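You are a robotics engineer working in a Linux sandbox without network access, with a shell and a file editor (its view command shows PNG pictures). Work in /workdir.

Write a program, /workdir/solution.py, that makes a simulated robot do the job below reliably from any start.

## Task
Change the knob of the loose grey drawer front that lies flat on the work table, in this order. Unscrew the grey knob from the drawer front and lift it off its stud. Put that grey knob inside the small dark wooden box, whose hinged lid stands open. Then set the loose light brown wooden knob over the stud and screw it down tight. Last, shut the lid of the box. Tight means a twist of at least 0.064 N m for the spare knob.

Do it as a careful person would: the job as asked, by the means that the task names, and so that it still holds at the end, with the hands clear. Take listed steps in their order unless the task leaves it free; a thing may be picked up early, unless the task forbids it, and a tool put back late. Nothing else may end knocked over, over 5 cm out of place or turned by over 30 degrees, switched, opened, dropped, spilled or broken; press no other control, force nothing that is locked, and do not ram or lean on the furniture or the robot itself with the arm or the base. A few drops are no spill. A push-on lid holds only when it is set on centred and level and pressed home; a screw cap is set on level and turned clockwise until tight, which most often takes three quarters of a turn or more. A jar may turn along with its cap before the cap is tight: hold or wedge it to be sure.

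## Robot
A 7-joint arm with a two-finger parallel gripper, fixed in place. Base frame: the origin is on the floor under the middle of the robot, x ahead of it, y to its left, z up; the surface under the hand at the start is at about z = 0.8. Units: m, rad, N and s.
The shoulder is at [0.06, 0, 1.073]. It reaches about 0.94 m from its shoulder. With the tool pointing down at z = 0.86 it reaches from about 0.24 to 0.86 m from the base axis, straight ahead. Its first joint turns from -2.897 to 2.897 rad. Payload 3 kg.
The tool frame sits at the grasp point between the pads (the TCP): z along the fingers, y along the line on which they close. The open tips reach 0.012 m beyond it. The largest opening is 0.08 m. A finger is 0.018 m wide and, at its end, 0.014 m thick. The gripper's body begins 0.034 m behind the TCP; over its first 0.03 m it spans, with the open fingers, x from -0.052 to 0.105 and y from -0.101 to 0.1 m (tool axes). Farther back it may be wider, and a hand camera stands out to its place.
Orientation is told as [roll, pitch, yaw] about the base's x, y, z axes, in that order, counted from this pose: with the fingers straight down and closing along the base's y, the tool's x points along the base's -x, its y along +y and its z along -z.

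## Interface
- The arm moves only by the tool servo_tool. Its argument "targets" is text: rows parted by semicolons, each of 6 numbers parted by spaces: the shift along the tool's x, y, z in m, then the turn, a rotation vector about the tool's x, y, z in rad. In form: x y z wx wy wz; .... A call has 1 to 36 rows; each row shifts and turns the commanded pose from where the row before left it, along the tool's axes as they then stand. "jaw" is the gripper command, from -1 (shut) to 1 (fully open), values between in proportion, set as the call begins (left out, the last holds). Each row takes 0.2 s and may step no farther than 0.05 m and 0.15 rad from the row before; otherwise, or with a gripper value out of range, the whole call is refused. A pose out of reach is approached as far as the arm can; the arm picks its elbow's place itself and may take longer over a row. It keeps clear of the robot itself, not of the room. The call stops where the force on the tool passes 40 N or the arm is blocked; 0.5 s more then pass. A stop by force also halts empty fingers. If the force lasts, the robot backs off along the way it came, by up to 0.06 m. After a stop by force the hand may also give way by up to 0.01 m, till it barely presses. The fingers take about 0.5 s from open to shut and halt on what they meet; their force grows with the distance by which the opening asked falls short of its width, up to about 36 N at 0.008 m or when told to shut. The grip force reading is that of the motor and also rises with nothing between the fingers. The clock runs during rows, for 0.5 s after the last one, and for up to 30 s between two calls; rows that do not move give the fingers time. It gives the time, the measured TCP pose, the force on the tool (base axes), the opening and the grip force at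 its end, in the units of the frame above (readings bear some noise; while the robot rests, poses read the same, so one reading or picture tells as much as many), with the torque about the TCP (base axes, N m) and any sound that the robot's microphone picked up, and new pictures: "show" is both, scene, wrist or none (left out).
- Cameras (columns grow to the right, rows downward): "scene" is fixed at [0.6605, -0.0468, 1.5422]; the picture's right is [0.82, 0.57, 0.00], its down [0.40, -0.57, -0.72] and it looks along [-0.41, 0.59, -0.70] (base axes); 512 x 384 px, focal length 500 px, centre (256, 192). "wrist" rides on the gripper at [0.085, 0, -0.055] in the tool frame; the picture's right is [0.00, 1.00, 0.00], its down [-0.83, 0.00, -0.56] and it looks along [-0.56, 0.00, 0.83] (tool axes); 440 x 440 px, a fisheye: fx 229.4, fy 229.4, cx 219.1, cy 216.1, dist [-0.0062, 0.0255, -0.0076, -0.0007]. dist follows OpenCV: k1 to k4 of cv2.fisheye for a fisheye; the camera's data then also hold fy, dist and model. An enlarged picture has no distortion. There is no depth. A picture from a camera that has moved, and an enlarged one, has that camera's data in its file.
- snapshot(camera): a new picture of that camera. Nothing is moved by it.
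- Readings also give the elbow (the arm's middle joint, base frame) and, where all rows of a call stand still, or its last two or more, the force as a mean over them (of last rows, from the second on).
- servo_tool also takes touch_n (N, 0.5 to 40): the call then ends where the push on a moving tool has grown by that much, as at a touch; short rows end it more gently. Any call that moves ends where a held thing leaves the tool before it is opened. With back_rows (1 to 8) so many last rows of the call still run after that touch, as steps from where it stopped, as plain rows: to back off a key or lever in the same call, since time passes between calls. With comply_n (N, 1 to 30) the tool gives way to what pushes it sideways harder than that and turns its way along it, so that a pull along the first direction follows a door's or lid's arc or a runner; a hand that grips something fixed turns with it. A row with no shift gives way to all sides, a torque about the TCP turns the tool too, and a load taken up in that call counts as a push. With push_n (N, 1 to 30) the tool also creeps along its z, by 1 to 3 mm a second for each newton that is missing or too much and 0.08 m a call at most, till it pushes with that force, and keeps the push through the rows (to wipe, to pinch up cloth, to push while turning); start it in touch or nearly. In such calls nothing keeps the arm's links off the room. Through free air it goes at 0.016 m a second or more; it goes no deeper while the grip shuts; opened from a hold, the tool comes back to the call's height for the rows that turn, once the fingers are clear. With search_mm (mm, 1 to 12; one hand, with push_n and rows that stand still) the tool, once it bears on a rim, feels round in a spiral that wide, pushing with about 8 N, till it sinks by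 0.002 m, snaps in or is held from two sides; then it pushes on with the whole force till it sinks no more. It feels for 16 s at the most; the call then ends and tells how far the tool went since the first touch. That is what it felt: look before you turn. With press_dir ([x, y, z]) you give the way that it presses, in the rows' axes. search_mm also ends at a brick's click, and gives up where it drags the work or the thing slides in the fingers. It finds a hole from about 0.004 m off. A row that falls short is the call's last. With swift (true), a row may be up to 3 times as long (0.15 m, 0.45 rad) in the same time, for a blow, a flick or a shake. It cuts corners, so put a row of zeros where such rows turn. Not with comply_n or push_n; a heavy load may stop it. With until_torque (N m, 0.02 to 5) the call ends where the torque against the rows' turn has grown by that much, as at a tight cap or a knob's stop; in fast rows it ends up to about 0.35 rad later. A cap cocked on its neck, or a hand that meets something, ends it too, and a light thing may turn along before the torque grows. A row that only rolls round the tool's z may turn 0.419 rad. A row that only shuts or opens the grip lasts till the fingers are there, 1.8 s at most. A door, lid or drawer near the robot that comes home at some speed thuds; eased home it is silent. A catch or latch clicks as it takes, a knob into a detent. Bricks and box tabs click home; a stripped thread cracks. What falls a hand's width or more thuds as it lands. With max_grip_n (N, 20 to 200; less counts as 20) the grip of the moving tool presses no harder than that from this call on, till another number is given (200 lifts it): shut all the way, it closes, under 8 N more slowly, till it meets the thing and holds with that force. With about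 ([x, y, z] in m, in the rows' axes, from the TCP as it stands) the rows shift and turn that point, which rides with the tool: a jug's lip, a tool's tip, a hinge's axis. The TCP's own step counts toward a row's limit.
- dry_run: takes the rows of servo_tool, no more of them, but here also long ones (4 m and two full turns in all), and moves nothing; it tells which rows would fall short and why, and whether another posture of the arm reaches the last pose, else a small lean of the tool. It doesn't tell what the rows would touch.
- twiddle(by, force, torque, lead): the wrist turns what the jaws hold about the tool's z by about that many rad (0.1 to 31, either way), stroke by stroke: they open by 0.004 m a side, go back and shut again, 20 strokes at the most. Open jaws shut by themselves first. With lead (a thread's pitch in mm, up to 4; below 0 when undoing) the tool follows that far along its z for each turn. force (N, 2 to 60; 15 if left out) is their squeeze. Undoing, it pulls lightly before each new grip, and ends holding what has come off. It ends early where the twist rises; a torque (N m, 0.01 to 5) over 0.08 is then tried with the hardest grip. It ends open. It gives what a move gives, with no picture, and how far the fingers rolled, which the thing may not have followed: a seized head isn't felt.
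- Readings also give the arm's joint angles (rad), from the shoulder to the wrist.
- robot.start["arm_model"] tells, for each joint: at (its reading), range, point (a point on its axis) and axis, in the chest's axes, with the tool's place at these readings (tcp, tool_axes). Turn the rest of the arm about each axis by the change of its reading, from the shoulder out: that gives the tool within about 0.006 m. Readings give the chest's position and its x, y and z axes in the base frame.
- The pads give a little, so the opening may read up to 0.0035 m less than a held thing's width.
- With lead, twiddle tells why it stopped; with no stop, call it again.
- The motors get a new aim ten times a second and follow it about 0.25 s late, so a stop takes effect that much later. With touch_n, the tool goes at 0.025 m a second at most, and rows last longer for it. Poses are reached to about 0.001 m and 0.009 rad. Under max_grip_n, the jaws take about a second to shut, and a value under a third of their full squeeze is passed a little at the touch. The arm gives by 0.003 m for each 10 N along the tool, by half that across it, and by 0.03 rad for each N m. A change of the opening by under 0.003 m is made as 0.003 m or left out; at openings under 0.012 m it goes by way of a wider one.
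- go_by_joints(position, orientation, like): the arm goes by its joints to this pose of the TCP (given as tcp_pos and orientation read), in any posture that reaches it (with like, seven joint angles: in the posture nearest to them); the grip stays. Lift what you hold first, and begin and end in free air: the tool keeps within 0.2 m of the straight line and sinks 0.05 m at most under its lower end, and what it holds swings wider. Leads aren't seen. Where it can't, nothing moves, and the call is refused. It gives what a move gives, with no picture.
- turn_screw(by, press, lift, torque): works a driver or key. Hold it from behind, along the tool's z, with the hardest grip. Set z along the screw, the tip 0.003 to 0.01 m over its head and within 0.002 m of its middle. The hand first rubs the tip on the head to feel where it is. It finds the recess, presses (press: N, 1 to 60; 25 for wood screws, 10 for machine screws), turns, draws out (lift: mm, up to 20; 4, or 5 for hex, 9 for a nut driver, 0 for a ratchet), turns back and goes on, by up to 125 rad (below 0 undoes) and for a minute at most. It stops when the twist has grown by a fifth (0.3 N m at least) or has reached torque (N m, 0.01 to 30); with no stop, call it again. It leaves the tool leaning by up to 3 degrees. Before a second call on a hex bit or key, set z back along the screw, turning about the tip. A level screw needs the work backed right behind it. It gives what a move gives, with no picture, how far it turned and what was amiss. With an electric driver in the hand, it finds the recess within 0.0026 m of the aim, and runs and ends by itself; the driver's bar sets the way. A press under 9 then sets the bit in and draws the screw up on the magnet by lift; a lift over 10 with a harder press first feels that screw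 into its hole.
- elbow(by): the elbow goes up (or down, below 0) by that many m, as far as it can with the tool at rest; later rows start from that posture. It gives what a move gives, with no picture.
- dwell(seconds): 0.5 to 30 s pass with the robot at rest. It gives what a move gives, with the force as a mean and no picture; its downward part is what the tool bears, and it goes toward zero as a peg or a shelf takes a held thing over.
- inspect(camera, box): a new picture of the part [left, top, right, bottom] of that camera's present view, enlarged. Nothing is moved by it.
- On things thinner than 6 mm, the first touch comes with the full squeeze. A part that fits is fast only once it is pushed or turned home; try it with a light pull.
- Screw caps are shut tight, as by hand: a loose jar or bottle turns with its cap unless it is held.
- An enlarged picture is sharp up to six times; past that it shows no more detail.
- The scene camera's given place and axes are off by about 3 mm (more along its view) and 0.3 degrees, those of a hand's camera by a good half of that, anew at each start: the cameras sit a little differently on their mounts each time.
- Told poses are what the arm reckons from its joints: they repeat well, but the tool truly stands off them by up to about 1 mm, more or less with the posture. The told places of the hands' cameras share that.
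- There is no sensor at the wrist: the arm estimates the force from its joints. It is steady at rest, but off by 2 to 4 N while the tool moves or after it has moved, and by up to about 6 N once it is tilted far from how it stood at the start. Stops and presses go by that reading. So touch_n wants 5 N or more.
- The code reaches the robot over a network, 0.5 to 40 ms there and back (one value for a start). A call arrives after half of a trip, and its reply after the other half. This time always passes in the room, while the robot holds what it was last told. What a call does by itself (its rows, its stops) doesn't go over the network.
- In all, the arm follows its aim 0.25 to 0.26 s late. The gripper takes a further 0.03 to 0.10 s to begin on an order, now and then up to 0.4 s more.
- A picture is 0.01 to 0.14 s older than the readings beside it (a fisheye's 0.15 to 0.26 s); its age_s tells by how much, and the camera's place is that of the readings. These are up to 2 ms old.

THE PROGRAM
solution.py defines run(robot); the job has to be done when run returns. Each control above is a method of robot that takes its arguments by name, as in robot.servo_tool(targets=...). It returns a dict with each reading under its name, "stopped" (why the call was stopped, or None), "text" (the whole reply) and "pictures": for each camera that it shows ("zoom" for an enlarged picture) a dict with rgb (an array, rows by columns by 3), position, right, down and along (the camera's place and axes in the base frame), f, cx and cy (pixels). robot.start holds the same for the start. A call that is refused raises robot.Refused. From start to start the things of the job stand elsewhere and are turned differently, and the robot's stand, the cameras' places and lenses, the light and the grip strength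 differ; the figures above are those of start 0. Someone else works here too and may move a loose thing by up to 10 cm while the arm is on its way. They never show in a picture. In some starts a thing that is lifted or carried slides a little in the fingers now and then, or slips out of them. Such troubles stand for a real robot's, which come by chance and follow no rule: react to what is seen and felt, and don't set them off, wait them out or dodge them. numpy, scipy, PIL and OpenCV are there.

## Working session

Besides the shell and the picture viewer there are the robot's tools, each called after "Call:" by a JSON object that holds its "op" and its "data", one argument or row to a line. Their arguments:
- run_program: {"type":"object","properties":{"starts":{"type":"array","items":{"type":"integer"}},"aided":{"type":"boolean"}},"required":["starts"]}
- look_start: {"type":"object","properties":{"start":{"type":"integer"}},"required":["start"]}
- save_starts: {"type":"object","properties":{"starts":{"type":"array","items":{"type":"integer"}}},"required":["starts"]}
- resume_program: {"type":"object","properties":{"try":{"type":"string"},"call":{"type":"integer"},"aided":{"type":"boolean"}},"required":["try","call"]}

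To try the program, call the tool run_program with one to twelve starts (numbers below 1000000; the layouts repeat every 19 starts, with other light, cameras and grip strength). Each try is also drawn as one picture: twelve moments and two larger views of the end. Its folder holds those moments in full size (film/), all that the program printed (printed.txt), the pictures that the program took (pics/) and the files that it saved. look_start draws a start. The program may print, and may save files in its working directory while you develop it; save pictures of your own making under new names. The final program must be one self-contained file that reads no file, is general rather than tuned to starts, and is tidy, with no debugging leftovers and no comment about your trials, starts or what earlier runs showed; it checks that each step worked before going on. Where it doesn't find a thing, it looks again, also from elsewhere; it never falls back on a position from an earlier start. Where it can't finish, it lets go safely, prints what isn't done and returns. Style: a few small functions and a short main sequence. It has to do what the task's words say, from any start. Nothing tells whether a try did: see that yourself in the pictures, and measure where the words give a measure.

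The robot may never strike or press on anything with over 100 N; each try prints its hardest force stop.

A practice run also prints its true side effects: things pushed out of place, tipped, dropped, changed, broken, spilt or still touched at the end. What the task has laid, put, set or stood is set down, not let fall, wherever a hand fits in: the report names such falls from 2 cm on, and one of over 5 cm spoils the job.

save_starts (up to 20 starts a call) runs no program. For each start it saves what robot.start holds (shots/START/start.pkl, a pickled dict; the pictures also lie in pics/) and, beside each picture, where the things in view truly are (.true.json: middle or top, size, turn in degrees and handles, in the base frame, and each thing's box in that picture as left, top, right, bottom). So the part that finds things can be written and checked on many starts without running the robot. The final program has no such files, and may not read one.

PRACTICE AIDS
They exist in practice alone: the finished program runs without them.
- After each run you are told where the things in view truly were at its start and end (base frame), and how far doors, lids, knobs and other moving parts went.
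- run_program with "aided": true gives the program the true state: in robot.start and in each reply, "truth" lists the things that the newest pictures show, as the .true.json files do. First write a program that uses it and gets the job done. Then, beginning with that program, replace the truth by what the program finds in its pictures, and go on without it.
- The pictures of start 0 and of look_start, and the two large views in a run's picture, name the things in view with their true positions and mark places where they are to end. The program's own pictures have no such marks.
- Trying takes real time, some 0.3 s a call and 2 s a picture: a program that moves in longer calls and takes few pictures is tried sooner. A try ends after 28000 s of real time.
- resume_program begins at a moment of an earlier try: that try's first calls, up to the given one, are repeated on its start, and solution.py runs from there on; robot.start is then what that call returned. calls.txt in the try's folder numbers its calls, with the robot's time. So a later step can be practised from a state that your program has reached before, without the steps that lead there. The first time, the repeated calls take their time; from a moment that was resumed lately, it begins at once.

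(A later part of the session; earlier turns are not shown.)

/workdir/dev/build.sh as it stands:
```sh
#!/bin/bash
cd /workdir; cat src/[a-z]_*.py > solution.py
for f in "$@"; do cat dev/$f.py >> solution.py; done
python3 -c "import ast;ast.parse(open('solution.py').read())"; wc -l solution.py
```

```bash
cd /workdir; dev/build.sh; wc -l solution.py; sed -n 1,420p solution.py
```

```text
1177 solution.py
1177 solution.py
"""Swap the knob of a loose drawer front, stow the old knob in a box and shut the box."""
from contextlib import suppress
from itertools import chain, product, takewhile
from typing import NamedTuple

import cv2
import numpy as np
from numpy.linalg import norm
from scipy import ndimage
from scipy.spatial.transform import Rotation

UP = np.array([0.0, 0.0, 1.0])
STILL = np.zeros(6)
SHOULDER = np.array([0.06, 0.0, 1.073])
TABLE = 0.8
LEDGE = TABLE + 0.0195      # round the drawer front's raised panel
PANEL = TABLE + 0.0275
STUD_TIP = TABLE + 0.0395
RIM = 0.075                 # height of the box without its lid
LID_OPEN = np.radians(100)
STEM = 0.026                # from a knob's foot to the middle of its head
LEAD = 0.0007 / (2 * np.pi)  # of the thread, per radian
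THREAD = 0.011              # the length of it that a knob takes up
TIGHT = 0.064
PRESS = 0.003               # how far the hand bears down on a knob, to keep the front still
LIFT = 0.012                # how far it raises one, to see whether the front hangs on it
ATTEMPTS = 20               # at each step of the job


class Mishap(Exception):
    """Something went wrong that another attempt may put right."""


# Geometry

class Pose(NamedTuple):
    place: np.ndarray
    axes: np.ndarray = np.eye(3)

    def apply(self, points):
        return self.place + np.asarray(points) @ self.axes.T

    def local(self, points):
        return (points - self.place) @ self.axes

    def then(self, other):
        return Pose(self.apply(other.place), self.axes @ other.axes)

    def inverse(self):
        return Pose(-self.place @ self.axes, self.axes.T)

    def nudged(self, step):
        """Shifted by step[:3] and turned by step[3:], both in base axes."""
        return Pose(self.place + step[:3], rotation(step[3:]) @ self.axes)


def rotation(vector):
    return Rotation.from_rotvec(vector).as_matrix()


def unit(vector):
    return vector / norm(vector)


def heading(angle):
    return np.array([np.cos(angle), np.sin(angle), 0.0])


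def direction(vector):
    return np.arctan2(vector[1], vector[0])


def tilt_of(axis, other=UP):
    return np.arccos(np.clip(axis @ other, -1, 1))


def at_height(place, height):
    return np.r_[place[:2], height]


def wrap(angle, about=0.0):
    return (angle - about + np.pi) % (2 * np.pi) - np.pi + about


def turned(yaw, tip=0.0):
    """Axes whose z is tipped from the vertical towards the heading yaw."""
    return rotation(yaw * UP) @ rotation([0, tip, 0])


def lattice(*ticks):
    return np.stack(np.meshgrid(*ticks, indexing='ij'), -1).reshape(-1, len(ticks))


def lathe(*profile):
    """Points on a turned part, from (radius, height) pairs in mm."""
    return np.array([r * heading(a) + h * UP for r, h in profile
                     for a in np.arange(36) * np.pi / 18]) / 1000


# The things. A shape is a list of convex parts. A knob's origin is the middle of its head,
# and the box's x points from its hinge to its front.

class Thing(NamedTuple):
    name: str
    shape: list
    colour: tuple   # weights of lightness, warmth and tint that set it off from its ground
    least: float    # the agreement from which it counts as seen
    stances: list   # the ways it may rest


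def on_lid(points, angle):
    """Box coordinates of points given from the hinge of a lid that is open by angle."""
    return Pose(np.array([-0.051, 0, RIM]), turned(0, -angle)).apply(points)


def all_round(step, stop=360, height=0.0, tip=0.0):
    return [Pose(height * UP, turned(yaw, tip)) for yaw in np.radians(np.arange(0, stop, step))]


KNOB = [part - STEM * UP for part in (
    lathe((11.5, 0), (8.1, 9.5)), lathe((8.1, 9.5), (9, 14.5)),
    lathe((9, 14.5), (17.5, 21.2), (18.2, 26.4), (18, 28.9), (15.2, 32.2), (13.7, 33.3), (5, 35)))]
RESTING = [Pose(STEM * UP), Pose(0.009 * UP, turned(0, np.pi)),
           *all_round(20, height=0.018, tip=1.18), *all_round(30, height=0.014, tip=2.43),
           *all_round(45, height=0.012, tip=2.7)]
FRONT = Thing('drawer front', [lattice((-0.142, 0.142), (-0.075, 0.075), (0, 0.018))],
              (0, -5, 0), 0.63, all_round(6, 180))
BOX = Thing('box', [lattice((-0.049, 0.049), (-0.074, 0.074), (0, RIM - 0.003)),
                    on_lid(lattice((0, 0.1), (-0.074, 0.074), (0.001, 0.012)), LID_OPEN),
                    on_lid(lattice((0.1, 0.115), (-0.015, 0.015), (0.005, 0.008)), LID_OPEN)],
            (-1.4, 0, 0), 0.58, all_round(10))
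OLD = Thing('grey knob', KNOB, (0, -4, 0), 0.36, RESTING)
OLD_ON_FRONT = OLD._replace(colour=(0, 0, 0), least=0.2)
OLD_IN_BOX = OLD._replace(colour=(2, 0, 0), least=0.44)
SPARE = Thing('wooden knob', KNOB, (0, 2.9, 0), 0.66, RESTING)
HELD = SPARE._replace(shape=[part + STEM * UP for part in KNOB], least=0.52)
TAB = Thing('tab', [lattice((-0.0075, 0.0075), (-0.015, 0.015), (0, 0.003))], (0.8, 2, 0), 0.45, [])
STUD = Thing('stud', [lathe((2, 0))], (5, -6, 0), 0.42, [Pose(np.zeros(3))])
SHADED_STUD = STUD._replace(least=0.33)


# Seeing

def camera_axes(pic):
    return np.array([pic['right'], pic['down'], pic['along']])


def project(pic, points):
    seen = (points - pic['position']) @ camera_axes(pic).T
    if pic.get('model') == 'fisheye':
        aside = norm(seen[..., :2], axis=-1) + 1e-12
        angle = np.arctan2(aside, seen[..., 2])
        scale = angle * np.polyval([*pic['dist'][::-1], 1], angle ** 2) / aside
    else:
        scale = 1 / np.maximum(seen[..., 2], 1e-6)
    focal = pic['f'], pic.get('fy', pic['f'])
    return seen[..., :2] * scale[..., None] * focal + (pic['cx'], pic['cy'])


def rays(view, pixels):
    flat = (pixels - (view['cx'], view['cy'])) / view['f']
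    return flat @ camera_axes(view)[:2] + view['along']


def sample(image, pixels):
    """The image at rows of pixels, NaN outside it."""
    return cv2.remap(image, pixels.astype(np.float32), None, cv2.INTER_LINEAR,
                     borderMode=cv2.BORDER_CONSTANT, borderValue=(np.nan,) * 4)


def blur(image, sigma):
    return cv2.GaussianBlur(image, (0, 0), sigma)


def tones(pic):
    """Lightness, warmth and tint on a log scale; NaN at a fisheye's rim and on the fingers."""
    mix = np.float32([[1 / 3, 1 / 3, 1 / 3], [1, 0, -1], [0.5, -1, 0.5]])
    image = np.log(pic['rgb'].astype(np.float32) + 8) @ mix.T
    if pic.get('model') == 'fisheye':
        down, right = (np.indices(image.shape[:2]).T - (pic['cy'], pic['cx'])).T / pic['f']
        image[(np.hypot(down, right) > 1.04) | (down > 0.24)] = np.nan
    return image


def newcomers(pic, before, spots):
    """The three spots at which a picture differs most from an earlier one from the same place."""
    warp = cv2.estimateAffine2D(project(before, spots), project(pic, spots))[0]
    earlier = cv2.warpAffine(before['tones'], warp, pic['tones'].shape[1::-1],
                             borderValue=(np.nan,) * 3)
    change = blur(pic['tones'] - earlier, 1)
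    change = norm((change - np.nanmedian(change, (0, 1))) * np.float32([0.5, 1.5, 1.5]), axis=2)
    change = blur(cv2.erode(np.nan_to_num(change), np.ones((5, 5))), 2.5)
    amounts = np.nan_to_num(sample(change, project(pic, spots + 0.018 * UP)[None])[0])
    for _ in range(3):
        spot = spots[amounts.argmax()]
        amounts[norm(spots - spot, axis=1) < 0.05] = -1
        yield spot


def fine_detail(pic):
    light = np.float32(pic['rgb'].mean(2) + 8)
    return np.log(blur(light, 1.5) / blur(light, 4)).clip(-0.01, 0.01)


def came_along(before, after, points):
    """Above zero if what was at the points has moved with the camera, below if it has stayed."""
    first, second = sample(fine_detail(before), project(before, points)[None]), fine_detail(after)
    came, stayed = (max(cv2.matchTemplate(first, np.nan_to_num(sample(second, pixels + shift)),
                                          cv2.TM_CCORR_NORMED).item()
                        for shift in lattice(range(-3, 4), range(-3, 4)))
                    for pixels in (project(before, points[None]), project(after, points[None])))
    return came - stayed


def crop(pic, centre, radius, grain):
    """An undistorted view of all within radius of centre, with pixels no finer than grain."""
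    along, distance = unit(centre - pic['position']), norm(centre - pic['position'])
    right = unit(np.cross(pic['down'], along))
    focal = min(distance / grain, 2 * pic['f'])
    half = int(focal * radius / distance)
    view = dict(position=pic['position'], right=right, down=np.cross(along, right), along=along,
                f=focal, cx=half, cy=half)
    pixels = project(pic, pic['position'] + rays(view, np.indices((2 * half + 1,) * 2).T))
    return dict(view, tones=sample(blur(pic['tones'], max(0.5, 0.5 * pic['f'] / focal)), pixels))


def extent(shape):
    """The middle of a shape and the radius that holds it."""
    points = np.vstack(shape)
    middle = (points.min(0) + points.max(0)) / 2
    return middle, norm(points - middle, axis=1).max()


def edge_field(image):
    """Edge directions as doubled angles, scaled by the squared slope."""
    dy, dx = np.nan_to_num(np.gradient(np.atleast_3d(blur(image, 0.7)), axis=(0, 1)))
    return np.dstack([(dx * dx - dy * dy).sum(2), (2 * dx * dy).sum(2)])


def evidence(view, colour):
    """Per pixel, how well it has the colour and which way an edge runs through it."""
    field = edge_field(view['tones'])
    field /= norm(field, axis=2, keepdims=True) + 0.02 ** 2
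    likeness = np.ma.masked_invalid(view['tones'] @ colour)
    likeness = (likeness - np.ma.median(likeness)).filled(0).clip(-0.4, 1)
    return np.dstack([likeness, field]).astype(np.float32)


def template(view, shape, pose):
    """Weights that score evidence as 1 where the shape stands at this pose and as 0 for none."""
    mask = np.zeros(view['tones'].shape[:2], np.uint8)
    for part in shape:
        corners = np.int32(16 * project(view, pose.apply(part)).clip(-1e4, 1e4))
        cv2.fillConvexPoly(mask, cv2.convexHull(corners), 1, shift=4)
    mask = np.float32(mask)
    band, field = cv2.dilate(mask, np.ones((9, 9))) - mask, edge_field(mask)
    return np.dstack([mask / (mask.sum() + 1) - band / (band.sum() + 1),
                      field / (norm(field, axis=2).sum() + 1e-3)]) / 2


def agreement(pic, thing, pose):
    middle, radius = extent(thing.shape)
    view = crop(pic, pose.apply(middle), 1.4 * radius, radius / 30)
    return float((evidence(view, thing.colour) * template(view, thing.shape, pose)).sum())


def candidates(pic, thing, spot, reach):
    """The best match of each of the thing's stances within reach of a spot, as (score, pose)."""
    middle, radius = extent(thing.shape)
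    centre = spot + thing.stances[0].apply(middle * UP)
    if np.isnan(sample(pic['tones'], project(pic, centre[None, None]))).any():
        return []
    view = crop(pic, centre, 1.4 * radius + reach, radius / 30)
    seen, matches = evidence(view, thing.colour), []
    margin = int(view['cx'] * reach / (1.4 * radius + reach))
    for stance in thing.stances:
        pose = Pose(stance.place + spot, stance.axes)
        weights = template(view, thing.shape, pose)[margin:-margin, margin:-margin]
        _, score, _, corner = cv2.minMaxLoc(cv2.matchTemplate(seen, weights, cv2.TM_CCORR))
        start = pose.apply(middle)
        ray = rays(view, project(view, start) + corner - margin)
        end = view['position'] + ray * (start - view['position'])[2] / ray[2]
        matches.append((score, Pose(pose.place + end - start, pose.axes)))
    return matches


def best(matches, count):
    return sorted(matches, key=lambda match: -match[0])[:count]


def outline(view, shape, pose):
    """Points on the shape that form its outline in a view, and the outline's normals."""
    hulls, points, normals = [], [], []
    for part in map(pose.apply, shape):
        pixels = project(view, part)
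        ring = cv2.convexHull(pixels.astype(np.float32), returnPoints=False)[:, 0]
        ring = np.r_[ring, ring[0]]
        sides = np.diff(pixels[ring], axis=0)
        run = np.r_[0, norm(sides, axis=1).cumsum()]
        outward = sides[:, ::-1] * (1, -1) / np.diff(run)[:, None]
        hulls.append((outward, (outward * pixels[ring[1:]]).sum(1)))
        stops = np.arange(1, run[-1], 3)
        points.append(np.stack([np.interp(stops, run, axis) for axis in part[ring].T], 1))
        normals.append(outward[np.searchsorted(run, stops) - 1])
    points, normals = np.vstack(points), np.vstack(normals)
    covering = sum((project(view, points) @ n.T - offsets).max(1) < 0.5 for n, offsets in hulls)
    return points[covering == 1], normals[covering == 1]


def edge_votes(view, shape, pose, steps):
    """A function that rates mixes of the steps by how well they lay the outline on edges."""
    points, normals = outline(view, shape, pose)
    pixels = project(view, points)
    moved = [project(view, pose.nudged(step / 100).apply(pose.local(points))) for step in steps]
    gain = 100 * ((np.array(moved) - pixels) * normals).sum(2)
    reach = int(np.abs(gain).sum(0).max()) + 4
    across = np.arange(-reach, reach + 0.1, 0.5)
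    lines = sample(view['tones'], pixels[:, None] + across[:, None] * normals[:, None])
    slopes = np.nan_to_num(lines[:, 4:] - lines[:, :-4]) * np.float32([1, 2, 2])
    strength = norm(cv2.blur(slopes, (1, 3)), axis=2)
    strength /= cv2.dilate(strength, np.ones((1, 17))) + 0.08

    def rate(mixes):
        index = np.rint(2 * (mixes @ gain + reach) - 2).astype(int)
        return strength[np.arange(len(points)), index].mean(1)
    return rate


def refine(pic, shape, pose, steps):
    """Fit the outline to the picture's edges, moving the pose by up to each of the steps."""
    (middle, radius), rng = extent(shape), np.random.default_rng(0)
    view = crop(pic, pose.apply(middle), 1.2 * radius + np.abs(steps[:, :3]).max(), radius / 90)
    for scale in (1, 0.4, 0.15):
        rate = edge_votes(view, shape, pose, steps * scale)
        mixes = rng.uniform(-1, 1, (3000, len(steps)))
        for _ in range(6):
            mixes = mixes[np.argsort(-rate(mixes))[:30]]
            brood = mixes + mixes.std(0) * rng.normal(0, 0.5, (20, *mixes.shape))
            mixes = np.vstack([mixes, *brood.clip(-1, 1)])
        pose = pose.nudged(scale * mixes[0] @ steps)
    return pose


def fit(pic, thing, poses, steps):
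    """The poses at which the thing is seen once they have been refined, the best first."""
    poses = [refine(pic, thing.shape, pose, steps) for pose in poses]
    matches = best([(agreement(pic, thing, pose), pose) for pose in poses], len(poses))
    return [pose for score, pose in matches if score > thing.least]


def sightings(pic, thing, spots, reach=0.065, depth=0.0):
    """The poses at which a picture seems to show the thing near the spots, the best first."""
    each = max(3, 12 // len(spots))
    rough = best([match for spot in spots
                  for match in best(candidates(pic, thing, spot, reach), each)], 12)
    shift = 0.07 * extent(thing.shape)[1] + 0.0007
    steps = np.vstack([np.diag([shift, shift, 0, 0, 0, 0.12 * (len(thing.stances) > 1)]),
                       np.r_[depth * unit(spots[0] - pic['position']), 0, 0, 0]])
    return fit(pic, thing, [pose for _, pose in rough], steps[steps.any(1)])


def locate(pic, thing, spot, **limits):
    """The pose at which a picture shows the thing near a spot, or None."""
    return next(iter(sightings(pic, thing, [spot], **limits)), None)


def ground(centre, radius, step=0.1):
    """Spots on the table around a place, within the arm's range."""
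    ticks = np.arange(-(radius // step), radius // step + 1) * step
    spots = lattice(centre[0] + ticks, centre[1] + ticks, [TABLE])
    return spots[np.abs(norm((spots - SHOULDER)[:, :2], axis=1) - 0.58) < 0.38]


def bare(pic, centre):
    """1 where a picture shows dull ground like the table's, 0 on what is bright or colourful."""
    table = sample(pic['tones'], project(pic, ground(centre, 0.3, 0.01)[None]))[0]
    light, warmth, tint = (blur(pic['tones'], 0.7) - np.nanmedian(table, 0)).transpose(2, 0, 1)
    mask = np.float32((light < 0.6) & (np.abs(warmth + 0.07) < 0.38) & (np.abs(tint) < 0.17))
    mask = cv2.erode(cv2.dilate(mask, np.ones((3, 3))), np.ones((5, 5)))
    return np.where(np.isnan(light), light, mask)


def clutter(pics, centre):
    """Points above the table through which none of the pictures shows bare ground."""
    ticks = np.arange(-0.45, 0.45, 0.01)
    points = lattice(centre[0] + ticks, centre[1] + ticks, TABLE + np.arange(0.04, 0.3, 0.015))
    points = points.reshape(len(ticks), -1, 3)
    views = [sample(bare(pic, centre), project(pic, points)) for pic in pics]
    taken = (np.nansum(views, 0) < 0.9) & (np.isfinite(views).sum(0) > 1)
    taken &= norm((points - SHOULDER)[..., :2], axis=2) > 0.5
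    lumps = ndimage.label(taken.reshape(len(ticks), len(ticks), -1))[0].reshape(taken.shape)
    return points[taken & (np.bincount(lumps.ravel())[lumps] > 60)]


# Keeping clear. A setting of the hand is x, y, z, its yaw and its tip about x and y.

# Blocks as low corner, high corner and rounding. In tool axes: the gripper's body in two parts,
# the camera's bracket, the flange and the fingers. The wrist has axes of its own.
HAND = [((-0.03, -0.102, -0.105), (0.03, 0.102, -0.034), 0),
        ((-0.03, -0.085, -0.15), (0.03, 0.085, -0.105), 0),
        ((-0.052, -0.02, -0.1), (0.105, 0.02, -0.036), 0),
        ((0, 0, -0.2), (0, 0, -0.15), 0.046),
        ((-0.002, -0.037, -0.034), (0.002, 0.037, 0.004), 0.008)]
WRIST = (-0.05, -0.08, 0), (0.04, 0, 0), 0.052
TO_CAMERA = np.array([0.6, 0, -0.8])    # from a thing over which the hand hovers
CORNERS = np.vstack([lattice(*zip(low, high)) for low, high, _ in HAND[:3]])
BOX_TOP = np.vstack([lattice(np.linspace(-0.05, 0.05, 11), np.linspace(-0.075, 0.075, 16), [RIM]),
                     on_lid(lattice(np.linspace(0, 0.1, 11), np.linspace(-0.075, 0.075, 16),
                                    (0, 0.012)), LID_OPEN), *BOX.shape[2:]])
FRONT_TOP = lattice(np.linspace(-0.14, 0.14, 15), np.linspace(-0.07, 0.07, 8), [PANEL - TABLE])
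OBSTACLES = [(BOX, BOX_TOP, 0.03), (FRONT, FRONT_TOP, 0.008), (SPARE, KNOB[2][::3], 0.005)]


def tool_at(setting):
    """The tool's pose: fingers down and camera opposite the yaw's heading, then tipped."""
    return Pose(setting[:3], rotation([*setting[4:], 0]) @ turned(setting[3], np.pi))


def setting_of(tool, near):
    """The setting for a pose of the tool, with the yaw closest to near."""
```

```bash
cd /workdir; sed -n 420,800p solution.py
```

```text
    """The setting for a pose of the tool, with the yaw closest to near."""
    tip = np.cross(tool.axes[:, 2], UP) / np.sinc(np.arccos(min(-tool.axes[2, 2], 1)) / np.pi)
    return np.r_[tool.place, wrap(direction(-rotation(-tip) @ tool.axes[:, 0]), near), tip[:2]]


def leaning(place, yaw, lean=0.0):
    """A setting whose fingers lean towards the yaw's heading."""
    return np.r_[place, yaw, lean * heading(yaw - np.pi / 2)[:2]]


def backed(setting, distance):
    return np.r_[tool_at(setting).apply(-distance * UP), setting[3:]]


def raised(setting, height):
    return backed(setting, max(0, height - setting[2]) / np.cos(norm(setting[4:])))


def lifts(setting, height):
    """Two ways up to a height: back along the fingers, or straight up while righting the hand."""
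    return raised(setting, height), raised(leaning(setting[:3], setting[3]), height)


def easy_yaw(place):
    """The yaw that leaves the last joint in the middle of its range."""
    return direction(place - SHOULDER) + 0.85


def attitudes(place):
    """Settings at a place, each with a small cost for how far it winds up the last joint."""
    return [(0.02 * turn ** 2, leaning(place, easy_yaw(place) + turn, lean))
            for turn, lean in lattice(np.linspace(-2.5, 2.5, 51), np.linspace(-0.8, 0.8, 17))]


def at_box(box, point):
    """A setting at a point in box coordinates, with the hand's back towards the lid."""
    return leaning(box.apply(point), wrap(direction(-box.axes[:, 0]), easy_yaw(box.place)))


def between(*stations, pace=0.035):
    """Settings along straight legs, close enough to each other to be rows."""
    way = []
    for start, goal in zip(stations, stations[1:]):
        count = max(norm((goal - start)[:3]) / pace, norm((goal - start)[3:]) / 0.125)
        way.extend(np.linspace(start, goal, int(count) + 2) if count else [])
    return way or [stations[-1]]


def wrist(tool):
    along = tool.axes[:, 2]
    flange = tool.place - 0.207 * along
    side = unit(np.cross(along, flange - SHOULDER))
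    out = np.cross(side, along)
    return Pose(flange - 0.088 * out, np.array([out, side, along]).T)


def distances(points, low, high, rounding):
    beyond = np.maximum(low - points, points - high)
    return norm(beyond.clip(0), axis=1) + beyond.max(1).clip(None, 0) - rounding


def gap(tool, points, count=1):
    """The mean distance between the hand and so many of the points that are nearest to it."""
    points = points[np.abs(points - tool.apply(-0.1 * UP)).max(1) < 0.25]
    gaps = np.min([distances(wrist(tool).local(points), *WRIST),
                   *(distances(tool.local(points), *block) for block in HAND)], axis=0)
    return np.sort(np.r_[gaps, np.ones(count)])[:count].mean()


# The robot

def row(start, goal):
    step = start.inverse().then(goal)
    return np.r_[step.place, Rotation.from_matrix(step.axes).as_rotvec()]


class Hand:
    def __init__(self, robot):
        self.robot, self.state = robot, robot.start
        self.carrying, self.stuck = False, False

    @property
    def pose(self):
        axes = Rotation.from_euler('xyz', self.state['orientation']).as_matrix() @ turned(0, np.pi)
        return Pose(np.array(self.state['tcp_pos']), axes)

    @property
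    def setting(self):
        bearing = direction(self.pose.place - SHOULDER)
        return setting_of(self.pose, bearing - self.state['joint angles'][6])

    @property
    def holding(self):
        return self.carrying and self.state['gripper_width'] > 0.012

    def run(self, rows, **options):
        """Run rows; True if they ended early at a touch or twist that the options watch for."""
        text = ';'.join(' '.join(f'{value:.5f}' for value in values) for values in rows)
        self.state = self.robot.servo_tool(targets=text, **options)
        stopped = self.state['stopped']
        if stopped and 'asked' not in stopped:
            raise Mishap(stopped)
        return bool(stopped)

    def follow(self, way, **options):
        """Pass through settings, or as far as a touch that the options watch for."""
        for first in range(0, len(way), 35):
            poses = [self.pose, *map(tool_at, way[first:first + 35])]
            if self.run([*map(row, poses, poses[1:]), STILL], **options):
                return
            if norm(row(self.pose, poses[-1]) / np.repeat([0.02, 0.15], 3)) > 1:
                self.stuck = True
                raise Mishap('the arm fell short')

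    def move(self, goal, pace=0.02):
        self.follow(between(self.setting, goal, pace=pace))

    def feel(self, goal):
        """Move slowly and stop at a touch; tells how far short of the goal that was."""
        self.follow(between(self.setting, goal, pace=0.004), touch_n=7)
        return norm(goal[:3] - self.pose.place)

    def creep(self, goal):
        if self.feel(goal) > 0.004:
            raise Mishap('the hand met something')

    def rise(self, height):
        self.run([np.r_[height / 2 * self.pose.axes[2], 0, 0, 0]] * 2 + [STILL])

    def roll(self, angle, pace=0.4, **options):
        """Turn clockwise, as seen from above."""
        count = int(abs(angle) / pace) + 1
        return self.run([np.r_[np.zeros(5), angle / count]] * count, **options)

    def open(self, width=0.056):
        self.carrying = False
        self.run([STILL], jaw=width / 0.04 - 1)

    def grip(self, force=20):
        self.run([STILL], jaw=-1, max_grip_n=force)
        if not 0.012 < self.state['gripper_width'] < 0.045:
            raise Mishap('the fingers missed their hold')

    def back_off(self):
        """Let go of all but a knob that is being carried, and draw back."""
        self.run([STILL] * 3)
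        if not self.holding:
            self.open()
        with suppress(Mishap):
            self.move(raised(self.setting, 0.9))
        if self.stuck:
            self.unwind()

    def unwind(self):
        """Rise as far as the arm will go, and return by the joints to the first posture."""
        with suppress(Mishap):
            self.move(np.r_[at_height(self.pose.place, 1.15), self.setting[3:]])
        home, self.stuck = self.robot.start, False
        self.state = self.robot.go_by_joints(
            position=home['tcp_pos'], orientation=home['orientation'], like=home['joint angles'])


class Cell:
    """What is known about the table: it finds things and keeps the hand clear of them."""

    def __init__(self, robot):
        self.robot, self.hand = robot, Hand(robot)
        self.known, self.clutter = {}, np.zeros((0, 3))
        self.bias = np.zeros(3)         # of the hand camera's told place, in tool axes
        self.gap = 0.0                  # between the drawer front and the knob on its stud
        self.survey = []                # the overview pictures from before the work
        self.front_yaw = 0.0            # how the drawer front lay then
        self.tried = []                 # places where a knob was sought in vain
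        self.blocked = []               # grasps at which something was in the way
        self.lots = np.random.default_rng(0)
        self.held = None                # the pose of a fetched knob, in tool axes
        self.lens, self.mount = robot.start['pictures']['wrist'], self.hand.pose

    def look(self, camera='wrist', box=None):
        if box:
            pic = self.robot.inspect(camera=camera, box=box)['pictures']['zoom']
        else:
            pic = self.robot.snapshot(camera=camera)['pictures'][camera]
        shift = self.hand.pose.axes @ self.bias * (camera == 'wrist')
        return dict(pic, tones=tones(pic), position=np.array(pic['position']) - shift)

    def zoom(self, place, radius):
        place = self.mount.apply(self.hand.pose.local(place))
        half = max(37, self.lens['f'] * radius / norm(place - self.lens['position']))
        middle = project(self.lens, place).clip(half, len(self.lens['rgb']) - half)
        return self.look(box=[int(edge) for edge in (*(middle - half), *(middle + half))])

    def look_from(self, station):
        self.go(station)
        return dict(self.look(), station=station)

    def overviews(self, bearings):
        """Pictures from high above: of the near part of the table, then of its far part."""
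        for radius, lean, order in (0.62, 0, 1), (0.77, -0.4, -1):
            for bearing in bearings[::order]:
                place = at_height(SHOULDER + radius * heading(bearing), 1.25)
                yield self.look_from(leaning(place, bearing + np.pi, lean))

    def views(self, centre):
        """Pictures in which to seek a thing, each with the spots at which to seek it."""
        yield self.look(), ground(centre, 0.21)
        yield self.look('scene'), ground(centre, 0.9)
        for pic in self.overviews(direction(centre - SHOULDER) + np.array([0, -0.4, 0.4])):
            yield pic, ground(centre, 0.6)

    def find(self, thing, views=()):
        """Look where the thing was, then all over the scene, then from other places."""
        last = self.known.get(thing.name, self.hand.pose)
        for pic, spots in chain(views, self.views(last.place)):
            for pose in sightings(pic, thing, spots):
                self.known[thing.name] = pose
                return pose
        raise Mishap(f'the {thing.name} is not to be seen')

    def risk(self, setting):
        """Zero with room to spare, 2 when things get tight and 20 when the hand may touch."""
        tool = tool_at(setting)
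        want = [(0.03 - gap(tool, self.clutter, 4)) / 0.02,
                (TABLE + 0.015 - tool.apply(CORNERS)[:, 2].min()) / 0.008,
                (abs(norm(wrist(tool).place - SHOULDER) - 0.448) - 0.258) / 0.008,
                (abs(setting[3] - easy_yaw(tool.place)) - 2.68) / 0.06]
        for thing, top, margin in OBSTACLES:
            if thing.name in self.known:
                want.append(2 - 2 * gap(tool, self.known[thing.name].apply(top)) / margin)
        want = np.maximum(want, 0)
        return (want ** 2 + want ** 4).sum()

    def safest(self, options):
        """Of the options, given as (cost, settings), the settings with the least cost and risk.

        Near ties are drawn by lot, so that a second attempt sees things from another side.
        """
        least, choice = np.inf, None
        options = [(cost + self.lots.uniform(0, 0.025), way) for cost, way in options]
        for cost, way in sorted(options, key=lambda option: option[0]):
            if cost >= least:
                break
            risks = list(takewhile(lambda risk: cost + risk < least, map(self.risk, way)))
            if len(risks) == len(way) and cost + max(risks) + np.mean(risks) < least:
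                least, choice = cost + max(risks) + np.mean(risks), way
        return choice

    def go(self, goal):
        """Back off, cross over low, if need be by a detour, and come in to the goal."""
        start, options, pace = self.hand.setting, [], 0.02 if self.hand.holding else 0.035
        across = np.r_[heading(direction(goal - start) + np.pi / 2), 0, 0, 0]
        for height, aside in lattice(np.arange(0.895, 1.2, 0.03), np.linspace(-0.24, 0.24, 7)):
            for up, down in product(lifts(start, height), lifts(goal, height)):
                out, back = up + aside * across, down + aside * across
                for corner in out, np.r_[out[:3], back[3:]], np.r_[back[:3], out[3:]]:
                    way = between(start, up, out, corner, back, down, goal, pace=pace)
                    options.append((height + 0.03 * pace * len(way) + 0.2 * abs(aside), way))
        way = self.safest(options)
        if max(map(self.risk, way)) > max(self.risk(start), self.risk(goal)) + 12:
            raise Mishap('there is no safe way')
        self.hand.follow(way)
        self.hand.move(goal)


# At the stud

def over_stud(cell, height):
    return at_height(cell.known[FRONT.name].place, height)


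def sweep(cell):
    """The least and the greatest yaw of the widest stroke that there is room for."""
    place = over_stud(cell, PANEL + STEM)
    way = cell.safest([(0.05 * abs(middle) - 0.3 * half,
                        [leaning(place, easy_yaw(place) + middle + turn)
                         for turn in np.linspace(-half, half, 25)])
                       for half in (2.1, 1.05, 0.5)
                       for middle in np.linspace(-1, 1, 13) * (2.7 - half)])
    return way[0][3], way[-1][3]


def bare_stud(cell, stud=STUD):
    """The tip of the stud, or None if it is not to be seen from where the hand is."""
    tip = over_stud(cell, STUD_TIP)
    seen = locate(cell.zoom(tip, 0.025), stud, tip, reach=0.014)
    return seen.place if seen else None


def front_view(cell, yaw):
    """Go to where the drawer front is in full view, and find it afresh."""
    cell.go(leaning(over_stud(cell, 1.04), yaw))
    cell.find(FRONT)


def stud_is_bare(cell, yaw):
    front_view(cell, yaw)
    cell.go(leaning(over_stud(cell, 0.905), yaw))
    return bare_stud(cell) is not None


def stroke(cell, start, end, **options):
    """Take a fresh grip on the knob on the stud and turn it; True if its torque ended that."""
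    hand = cell.hand
    hand.open()
    hand.roll(hand.setting[3] - start)
    hand.move(leaning(over_stud(cell, PANEL + STEM + cell.gap), start))
    hand.grip()
    hand.rise(-PRESS)
    stopped = hand.roll(start - end, **options)
    cell.gap = np.clip(cell.gap - LEAD * (start - hand.setting[3]), 0, THREAD)
    return stopped


def on_thread(cell):
    """Raise the knob a little, and put it back unless it is seen to leave the drawer front."""
    hand, start = cell.hand, cell.hand.setting
    hand.rise(PRESS)
    before = cell.look()
    across = np.arange(-0.012, 0.013, 0.002)
    knob = start[:3] + lattice(across, across, np.arange(-0.02, 0.009, 0.002))
    face = cell.known[FRONT.name].apply(
        lattice(np.arange(-0.14, 0.14, 0.002), np.arange(-0.076, 0.077, 0.001), [PANEL - TABLE]))
    pixels = project(before, face) - (before['cx'], before['cy'])
    face = face[(pixels[:, 1] < 10) & (norm(pixels, axis=1) < 0.94 * before['f'])]  # in full view
    hand.rise(LIFT)
    after = cell.look()
    front_came, knob_came = (came_along(before, after, points) for points in (face, knob))
    if front_came > 0.2:
        hand.rise(-LIFT)
    elif front_came < -0.2 and knob_came > 0.4:
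        hand.rise(LIFT)
    else:
        hand.feel(start)
        hand.open()
        raise Mishap('the knob has slid in the fingers')
    return front_came > 0


def twist(cell, angle):
    """The torque that the knob stands against a slow turn from a fresh grip.

    The reading drifts while the arm moves, so it is taken from its drop as the fingers let go.
    """
    hand = cell.hand
    hand.open()
    hand.move(leaning(over_stud(cell, PANEL + STEM + cell.gap), hand.setting[3]))
    hand.grip(30)
    hand.roll(angle, pace=0.02)
    torque = hand.state['torque'][2]
    hand.open()
    return torque - hand.state['torque'][2]


def is_tight(cell):
    """Whether the knob stands two twists in a row, since a single reading can be far off.

    A stopped stroke recoils, so the first twist may do no more than make up for that.
    """
    firm = 2.5 * TIGHT
    return any(twist(cell, 0.13) > firm for _ in range(2)) and twist(cell, 0.07) > firm


def turn_front(cell, start, end):
    """Lift the drawer front by its knob, turn it and set it down."""
    hand = cell.hand
    cell.go(leaning(over_stud(cell, 0.905), start))
    hand.creep(leaning(over_stud(cell, PANEL + STEM), start))
    hand.grip(30)
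    hand.rise(LIFT)
    hand.roll(start - end, pace=0.08)
    hand.feel(leaning(over_stud(cell, PANEL + STEM), end))
    hand.open()


# At the box

def box_view(cell):
    """Go to where the open box is in full view, and find it afresh."""
    cell.go(at_box(cell.known[BOX.name], (-0.07, 0, 0.25)))
    return cell.find(BOX)
```

```bash
cd /workdir; sed -n 800,1180p solution.py
```

```text
def bring_to_box(cell):
    """Carry the knob low to the box's opening, but look from above if the box has been moved."""
    box = cell.known[BOX.name]
    seen = locate(cell.look('scene'), BOX, box.place, reach=0.11)
    if not seen or norm(seen.place - box.place) < 0.02:
        cell.go(at_box(box, (0.03, 0, 0.135)))
        body = BOX._replace(shape=BOX.shape[:1], least=0.45, stances=[Pose(np.zeros(3), box.axes)])
        if box := locate(cell.look(), body, box.place, reach=0.01):
            return box
    box = box_view(cell)
    cell.go(at_box(box, (0.03, 0, 0.135)))
    return box


def lies_in_box(cell):
    box = box_view(cell)
    return locate(cell.zoom(box.place, 0.09), OLD_IN_BOX, box.place + 0.008 * UP, reach=0.05)


def lid_is_shut(cell):
    """Whether the lid's brass tab lies at the front of the box."""
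    box = cell.known[BOX.name]
    cell.go(at_box(box, (-0.07, 0, 0.25)))
    tab = TAB._replace(stances=[Pose(np.zeros(3), box.axes)])
    return locate(cell.look(), tab, box.apply(on_lid((0.1075, 0, 0.005), 0)), reach=0.01)


# Loose knobs

def knob_sightings(cell, thing):
    """Go over the survey's stations again and give the poses at which a knob may lie.

    The grey knob hardly stands out: on the drawer front it takes a nearer view, and elsewhere
    it is sought where something has changed since the survey.
    """
    if thing is OLD:
        front_view(cell, sweep(cell)[0])
    elif thing.name in cell.known:
        yield cell.known.pop(thing.name)
    front = cell.known[FRONT.name]
    panel = front.apply(lattice((-0.09, 0, 0.09), (-0.03, 0.03), [PANEL - TABLE]))
    if thing is OLD:
        yield from sightings(cell.zoom(front.place, 0.17), OLD_ON_FRONT, panel)
    for before in cell.survey[1:] + cell.survey[:1]:
        pic = cell.look_from(before['station'])
        if thing is OLD:
            spots = newcomers(pic, before, ground(front.place, 0.9, 0.01))
            yield from [knob for spot in spots for _, knob in knobs_near(cell, OLD, spot)[:1]]
        else:
            yield from sightings(pic, thing, np.vstack([ground(front.place, 0.8), panel]))


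def level_at(cell, place):
    """The point on the drawer front or on the table that lies under a place."""
    inset = ((0.142, 0.075) - np.abs(cell.known[FRONT.name].local(place)[:2])).min()
    return at_height(place, PANEL if inset > 0.022 else LEDGE if inset > 0 else TABLE)


def ground_under(knob):
    return knob.apply(np.vstack(KNOB))[:, 2].min()


def hold_on(knob):
    """Where to grasp a knob: by its head, with the fingertips clear of the ground."""
    return at_height(knob.place, max(knob.place[2] + 0.001, ground_under(knob) + 0.019))


def best_grasp(cell, knob, viewed=()):
    """A grasp across the knob's axis, and as nearly along it as there is room for.

    It keeps the hand camera away from the sides from which the knob has been viewed already.
    """
    options, sides = [], [tool_at(grasp).axes @ TO_CAMERA for grasp in viewed]
    for cost, setting in attitudes(hold_on(knob)):
        axes = tool_at(setting).axes
        axis = knob.axes[:, 2] @ axes
        cost += min(30 * axis[1] ** 2, 1.5) + 0.5 * tilt_of(-axis) + 0.15 * tilt_of(-axis) ** 3
        cost += 4 * sum(max(0, 0.7 - tilt_of(axes @ TO_CAMERA, side)) for side in sides)
        cost += 4 * sum(norm((setting - other) * (20, 20, 20, 1, 2, 2)) < 0.7
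                        for other in cell.blocked)
        options.append((cost, [setting, backed(setting, 0.06)]))
    return cell.safest(options)[0]


def knobs_near(cell, thing, place):
    """The knob's matches in a close view of a place, as (score, pose), the best first."""
    pic, level = cell.zoom(place, 0.055), level_at(cell, place)
    if thing is OLD and level[2] > TABLE:
        thing = OLD_ON_FRONT
    knobs = sightings(pic, thing, [level], reach=0.025)
    return [(agreement(pic, thing, knob), knob) for knob in knobs
            if thing is SPARE or agreement(pic, SPARE, knob) < 0.38]


def mismatch(knob, other):
    return norm(knob.place - other.place) / 0.02 + tilt_of(knob.axes[:, 2], other.axes[:, 2])


def close_look(cell, thing, knob):
    """View a sighting from one side after another until a pose is borne out, or give None.

    From a single side, and most of all end on, different stances look much alike.
    """
    viewed, earlier = [], []
    while len(viewed) < (4 if earlier else 2):
        viewed.append(best_grasp(cell, knob, viewed))
        if cell.risk(viewed[-1]) > 30:
            return None
        cell.go(backed(viewed[-1], 0.06))
        guess, matches = knob, knobs_near(cell, thing, knob.place)
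        if matches:
            knob = max(matches, key=lambda match: match[0] + max(
                [score - mismatch(pose, match[1]) for score, pose in earlier], default=0))[1]
            if mismatch(knob, guess) < 0.5:
                return knob
            earlier += matches
    return None


def fetch(cell, thing):
    """Pick up a loose knob, trying the sightings in turn until a close look bears one out."""
    hand = cell.hand
    for sighting in knob_sightings(cell, thing):
        if sum(norm((sighting.place - place)[:2]) < 0.03 for place in cell.tried) < 2:
            cell.tried.append(sighting.place)
            if knob := close_look(cell, thing, sighting):
                break
    else:
        cell.tried.clear()
        raise Mishap(f'the {thing.name} is not to be seen')
    grasp = best_grasp(cell, knob)
    cell.go(backed(grasp, 0.06))
    hand.move(backed(grasp, 0.04))
    if hand.feel(grasp) > 0.007:
        cell.blocked.append(grasp)
        raise Mishap('the hand met something')
    hand.grip(30)
    hand.carrying, cell.held = True, hand.pose.inverse().then(knob)
    cell.tried, cell.blocked = [], []
    hand.move(backed(grasp, 0.05), pace=0.012)


def set_aside(cell):
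    """Put the knob in the hand down on the drawer front, as upright as there is room for."""
    hand, options = cell.hand, []
    for spot in cell.known[FRONT.name].apply(lattice((-0.07, 0.07), [0], [PANEL - TABLE])):
        for cost, setting in attitudes(spot):
            knob = tool_at(setting).then(cell.held)
            setting[:3] += spot - at_height(knob.place, ground_under(knob))
            options.append((cost + 2 * tilt_of(knob.axes[:, 2]),
                            [setting + np.r_[0.04 * UP, 0, 0, 0], setting, backed(setting, 0.06)]))
    hover, down, _ = cell.safest(options)
    cell.go(hover)
    hand.feel(down - np.r_[0.02 * UP, 0, 0, 0])
    hand.open()
    cell.known[SPARE.name] = hand.pose.then(cell.held)
    hand.move(backed(hand.setting, 0.06))


def touching_foot(cell):
    """Measure the pose of the spare knob's foot while it bears on the stud's tip."""
    tool = cell.hand.pose
    head = tool.then(cell.held)
    pic = cell.zoom(head.place, 0.045)
    far_rim = project(pic, head.place + 0.012 * np.array(pic['down']))
    pic['tones'][int(far_rim[1]):] = np.nan     # it fades into the ground
    guess = Pose(at_height(head.apply(-STEM * UP), STUD_TIP), head.axes)
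    starts = [guess.nudged(np.r_[0, 0, 0, tip * tool.axes[:, 1]]) for tip in (-0.15, 0, 0.15)]
    steps = np.diag([0.004, 0.004, 0, 0.12, 0.12, 0])[[0, 1, 3, 4]]
    for foot in fit(pic, HELD, starts, steps):
        cell.held = tool.inverse().then(Pose(foot.apply(STEM * UP), foot.axes))
        return foot
    raise Mishap('the wooden knob has slid in the fingers')


def upright(held, foot, spin):
    """The setting that holds the knob upright with its foot at a place."""
    axis = -held.axes[:, 2]
    level = Pose(held.place, rotation(np.cross(UP, axis) / np.sinc(tilt_of(axis) / np.pi)))
    return setting_of(Pose(foot + STEM * UP, turned(spin, np.pi)).then(level.inverse()), spin)


# The job

def survey(cell):
    """Find the things, and map whatever else stands on the table."""
    scene = cell.look('scene')
    everywhere = [(scene, ground(cell.hand.pose.place, 0.9))]
    front, box = (cell.find(thing, everywhere).place for thing in (FRONT, BOX))
    first = direction(front - SHOULDER)
    apart = wrap(direction(box - SHOULDER) - first)
    cell.hand.open()
    cell.survey = pics = list(cell.overviews(first + apart * np.array([-0.4, 0.2, 0.8, 1.4])))
    cell.clutter = clutter([scene, *pics], (front + box) / 2)
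    cell.front_yaw = direction(cell.find(FRONT, [(pics[1], ground(front, 0.21))]).axes[:, 0])
    cell.find(BOX, [(pics[2], ground(box, 0.21))])
    cell.find(SPARE, [(pic, ground(front, 0.45)) for pic in pics[1:]])


def unscrew(cell):
    """Turn the old knob until it lifts off alone."""
    hand = cell.hand
    low, high = sweep(cell)
    if stud_is_bare(cell, low):
        return
    hand.creep(leaning(over_stud(cell, PANEL + STEM + cell.gap), low))
    hand.grip()
    hand.rise(-PRESS)
    for _ in range(int(150 / (high - low))):
        if cell.gap > 0.85 * THREAD and not on_thread(cell):
            hand.carrying, cell.held = True, Pose(np.zeros(3), turned(0, np.pi))
            return
        stroke(cell, low, high)
    raise Mishap('the grey knob turns without end')


def stow(cell):
    """Set the old knob down in the box."""
    hand = cell.hand
    if not hand.holding:
        if lies_in_box(cell):
            return
        fetch(cell, OLD)
    box = bring_to_box(cell)
    hand.move(at_box(box, (0.013, 0, 0.135)))
    if hand.feel(at_box(box, (0.013, 0, 0.0435))) > 0.015:
        raise Mishap('the hand met something')
    hand.open(0.05)
    hand.move(at_box(box, (0.013, 0, 0.25)))
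    if not lies_in_box(cell):
        raise Mishap('the grey knob is not in the box')


def calibrate(cell):
    """Learn how the hand camera sits on its mount by viewing the stud from four places."""
    hand, terms, seen = cell.hand, [], []
    if not stud_is_bare(cell, sweep(cell)[1]):
        raise Mishap('the stud is not bare')
    hover = over_stud(cell, 0.885)
    tours = [(0.01 * abs(turn), [leaning(hover + aside * heading(yaw), yaw)
                                 for yaw in easy_yaw(hover) + turn + np.array([1.2, -1.2])
                                 for aside in (0, 0.06)]) for turn in np.linspace(-1.5, 1.5, 11)]
    for setting in cell.safest(tours):
        cell.go(setting)
        tip = bare_stud(cell, SHADED_STUD)
        if tip is None:
            raise Mishap('the stud is not to be seen')
        ray = tip - hand.pose.apply(cell.mount.local(cell.lens['position']))
        terms.extend(np.c_[np.eye(2), np.c_[np.eye(2), -ray[:2] / ray[2]] @ hand.pose.axes])
        seen.extend(tip[:2])
    solved = np.linalg.lstsq(terms, seen, rcond=None)[0]
    if np.abs(terms @ solved - seen).max() > 0.0012:
        raise Mishap('the views of the stud disagree')
    cell.bias += solved[2:]


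def set_on_stud(cell, spin):
    """Lower the spare knob until it bears centred and upright on the stud; gives the stud's tip."""
    hand = cell.hand
    cell.go(upright(cell.held, over_stud(cell, STUD_TIP + 0.025), spin))
    tip = bare_stud(cell)
    if tip is None:
        front_view(cell, spin)
        raise Mishap('the stud is not where it was')
    for height in 0.012, 0.003, 0.003, 0.003:
        hand.move(upright(cell.held, tip + height * UP, spin), pace=0.008)
        if hand.feel(upright(cell.held, tip - 0.006 * UP, spin)) < 0.002:
            raise Mishap('the wooden knob missed the stud')
        foot = touching_foot(cell)
        if norm(foot.place - tip) < 0.001 and tilt_of(foot.axes[:, 2]) < 0.045:
            break
    return tip


def start_thread(cell):
    """Set the spare knob on the stud and turn it until the thread has caught."""
    hand = cell.hand
    fetch(cell, SPARE)
    if tilt_of(cell.held.axes[:, 2], -UP) > 0.35:
        raise Mishap('the wooden knob has to be stood up first')
    tip, turn = over_stud(cell, STUD_TIP), np.linspace(0, -2, 19)
    spins = easy_yaw(tip) + np.linspace(-0.6, 2.6, 17)
    spin = cell.safest([(0.02 * (spin - spins[8]) ** 2,
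                         [upright(cell.held, tip, yaw) for yaw in spin + turn])
                        for spin in spins])[0][3]
    tip = set_on_stud(cell, spin)
    hand.follow([upright(cell.held, tip - 0.002 * UP, yaw) for yaw in spin + turn])
    if not on_thread(cell):
        raise Mishap('the thread did not catch')
    hand.open()
    hand.move(backed(hand.setting, 0.04))


def knob_on_stud(cell, yaw):
    """Hover over the stud and measure the spare knob on it; False if it is not there."""
    cell.go(leaning(over_stud(cell, 0.905), yaw))
    foot = over_stud(cell, PANEL + 0.005)
    knob = locate(cell.zoom(foot + STEM * UP, 0.045), SPARE._replace(stances=RESTING[:1]), foot,
                  reach=0.016, depth=0.013)
    if knob:
        cell.known[FRONT.name] = cell.known[FRONT.name]._replace(place=at_height(knob.place, TABLE))
        cell.gap = knob.place[2] - PANEL - STEM
    return knob is not None


def screw_on(cell):
    """Screw the spare knob down until it stands a twist well over the one that is asked for."""
    hand = cell.hand
    if hand.holding:
        set_aside(cell)
    low, high = sweep(cell)
    if stud_is_bare(cell, high) or not knob_on_stud(cell, high):
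        start_thread(cell)
        low, high = sweep(cell)
        if not knob_on_stud(cell, high):
            raise Mishap('the wooden knob is not on the stud')
    hand.creep(leaning(over_stud(cell, PANEL + STEM + cell.gap), high))
    if not any(stroke(cell, high, low, pace=0.18, until_torque=0.18) and is_tight(cell)
               for _ in range(int(300 / (high - low)))):
        raise Mishap('the wooden knob turns without end')
    front_view(cell, low)
    if not knob_on_stud(cell, low) or cell.gap > 0.0012:
        raise Mishap('the wooden knob is not down on the drawer front')
    turn = wrap(2 * (cell.front_yaw - direction(cell.known[FRONT.name].axes[:, 0])), 2.2) / 2
    if abs(turn) > 0.3:
        turn_front(cell, *np.clip((low + high + np.array([-turn, turn])) / 2, low, high))
        raise Mishap('the drawer front had turned along with the knob')


def shut_lid(cell):
    """Take the lid by its tab, with the fingers clear of its edge, and ease it down."""
    if lid_is_shut(cell):
        return
    if not lies_in_box(cell):
        stow(cell)
    hand, box = cell.hand, cell.known[BOX.name]
    arc = [at_box(box, on_lid((0.112, 0, 0.0065), angle) + (0.0025, 0, 0.006))
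           for angle in np.radians(np.r_[np.linspace(100, 10, 24), np.linspace(10, -1, 34)])]
    cell.go(backed(arc[0], 0.04))
    hand.creep(arc[0])
    hand.grip()
    hand.follow(arc[:24])
    hand.follow(arc[24:], touch_n=6)
    hand.open()
    hand.move(raised(hand.setting, 1.05))
    if not lid_is_shut(cell):
        raise Mishap('the lid is still open')


def attempt(cell, step):
    """Do a step, backing off and starting over after each mishap; True if it got done."""
    for _ in range(ATTEMPTS):
        try:
            step(cell)
            return True
        except (Mishap, cell.robot.Refused) as mishap:
            print(f'{step.__name__}: {mishap}')
            with suppress(Mishap, cell.robot.Refused):
                cell.hand.back_off()
    return False


def let_go(cell):
    if cell.hand.holding:
        set_aside(cell)
    cell.hand.back_off()


def run(robot):
    cell = Cell(robot)
    steps = [survey, unscrew, stow, calibrate, screw_on, shut_lid]
    while steps and attempt(cell, steps[0]):
        steps.pop(0)
    if steps:
        attempt(cell, let_go)
        print('Not done:', ', '.join(step.__name__ for step in steps))
```

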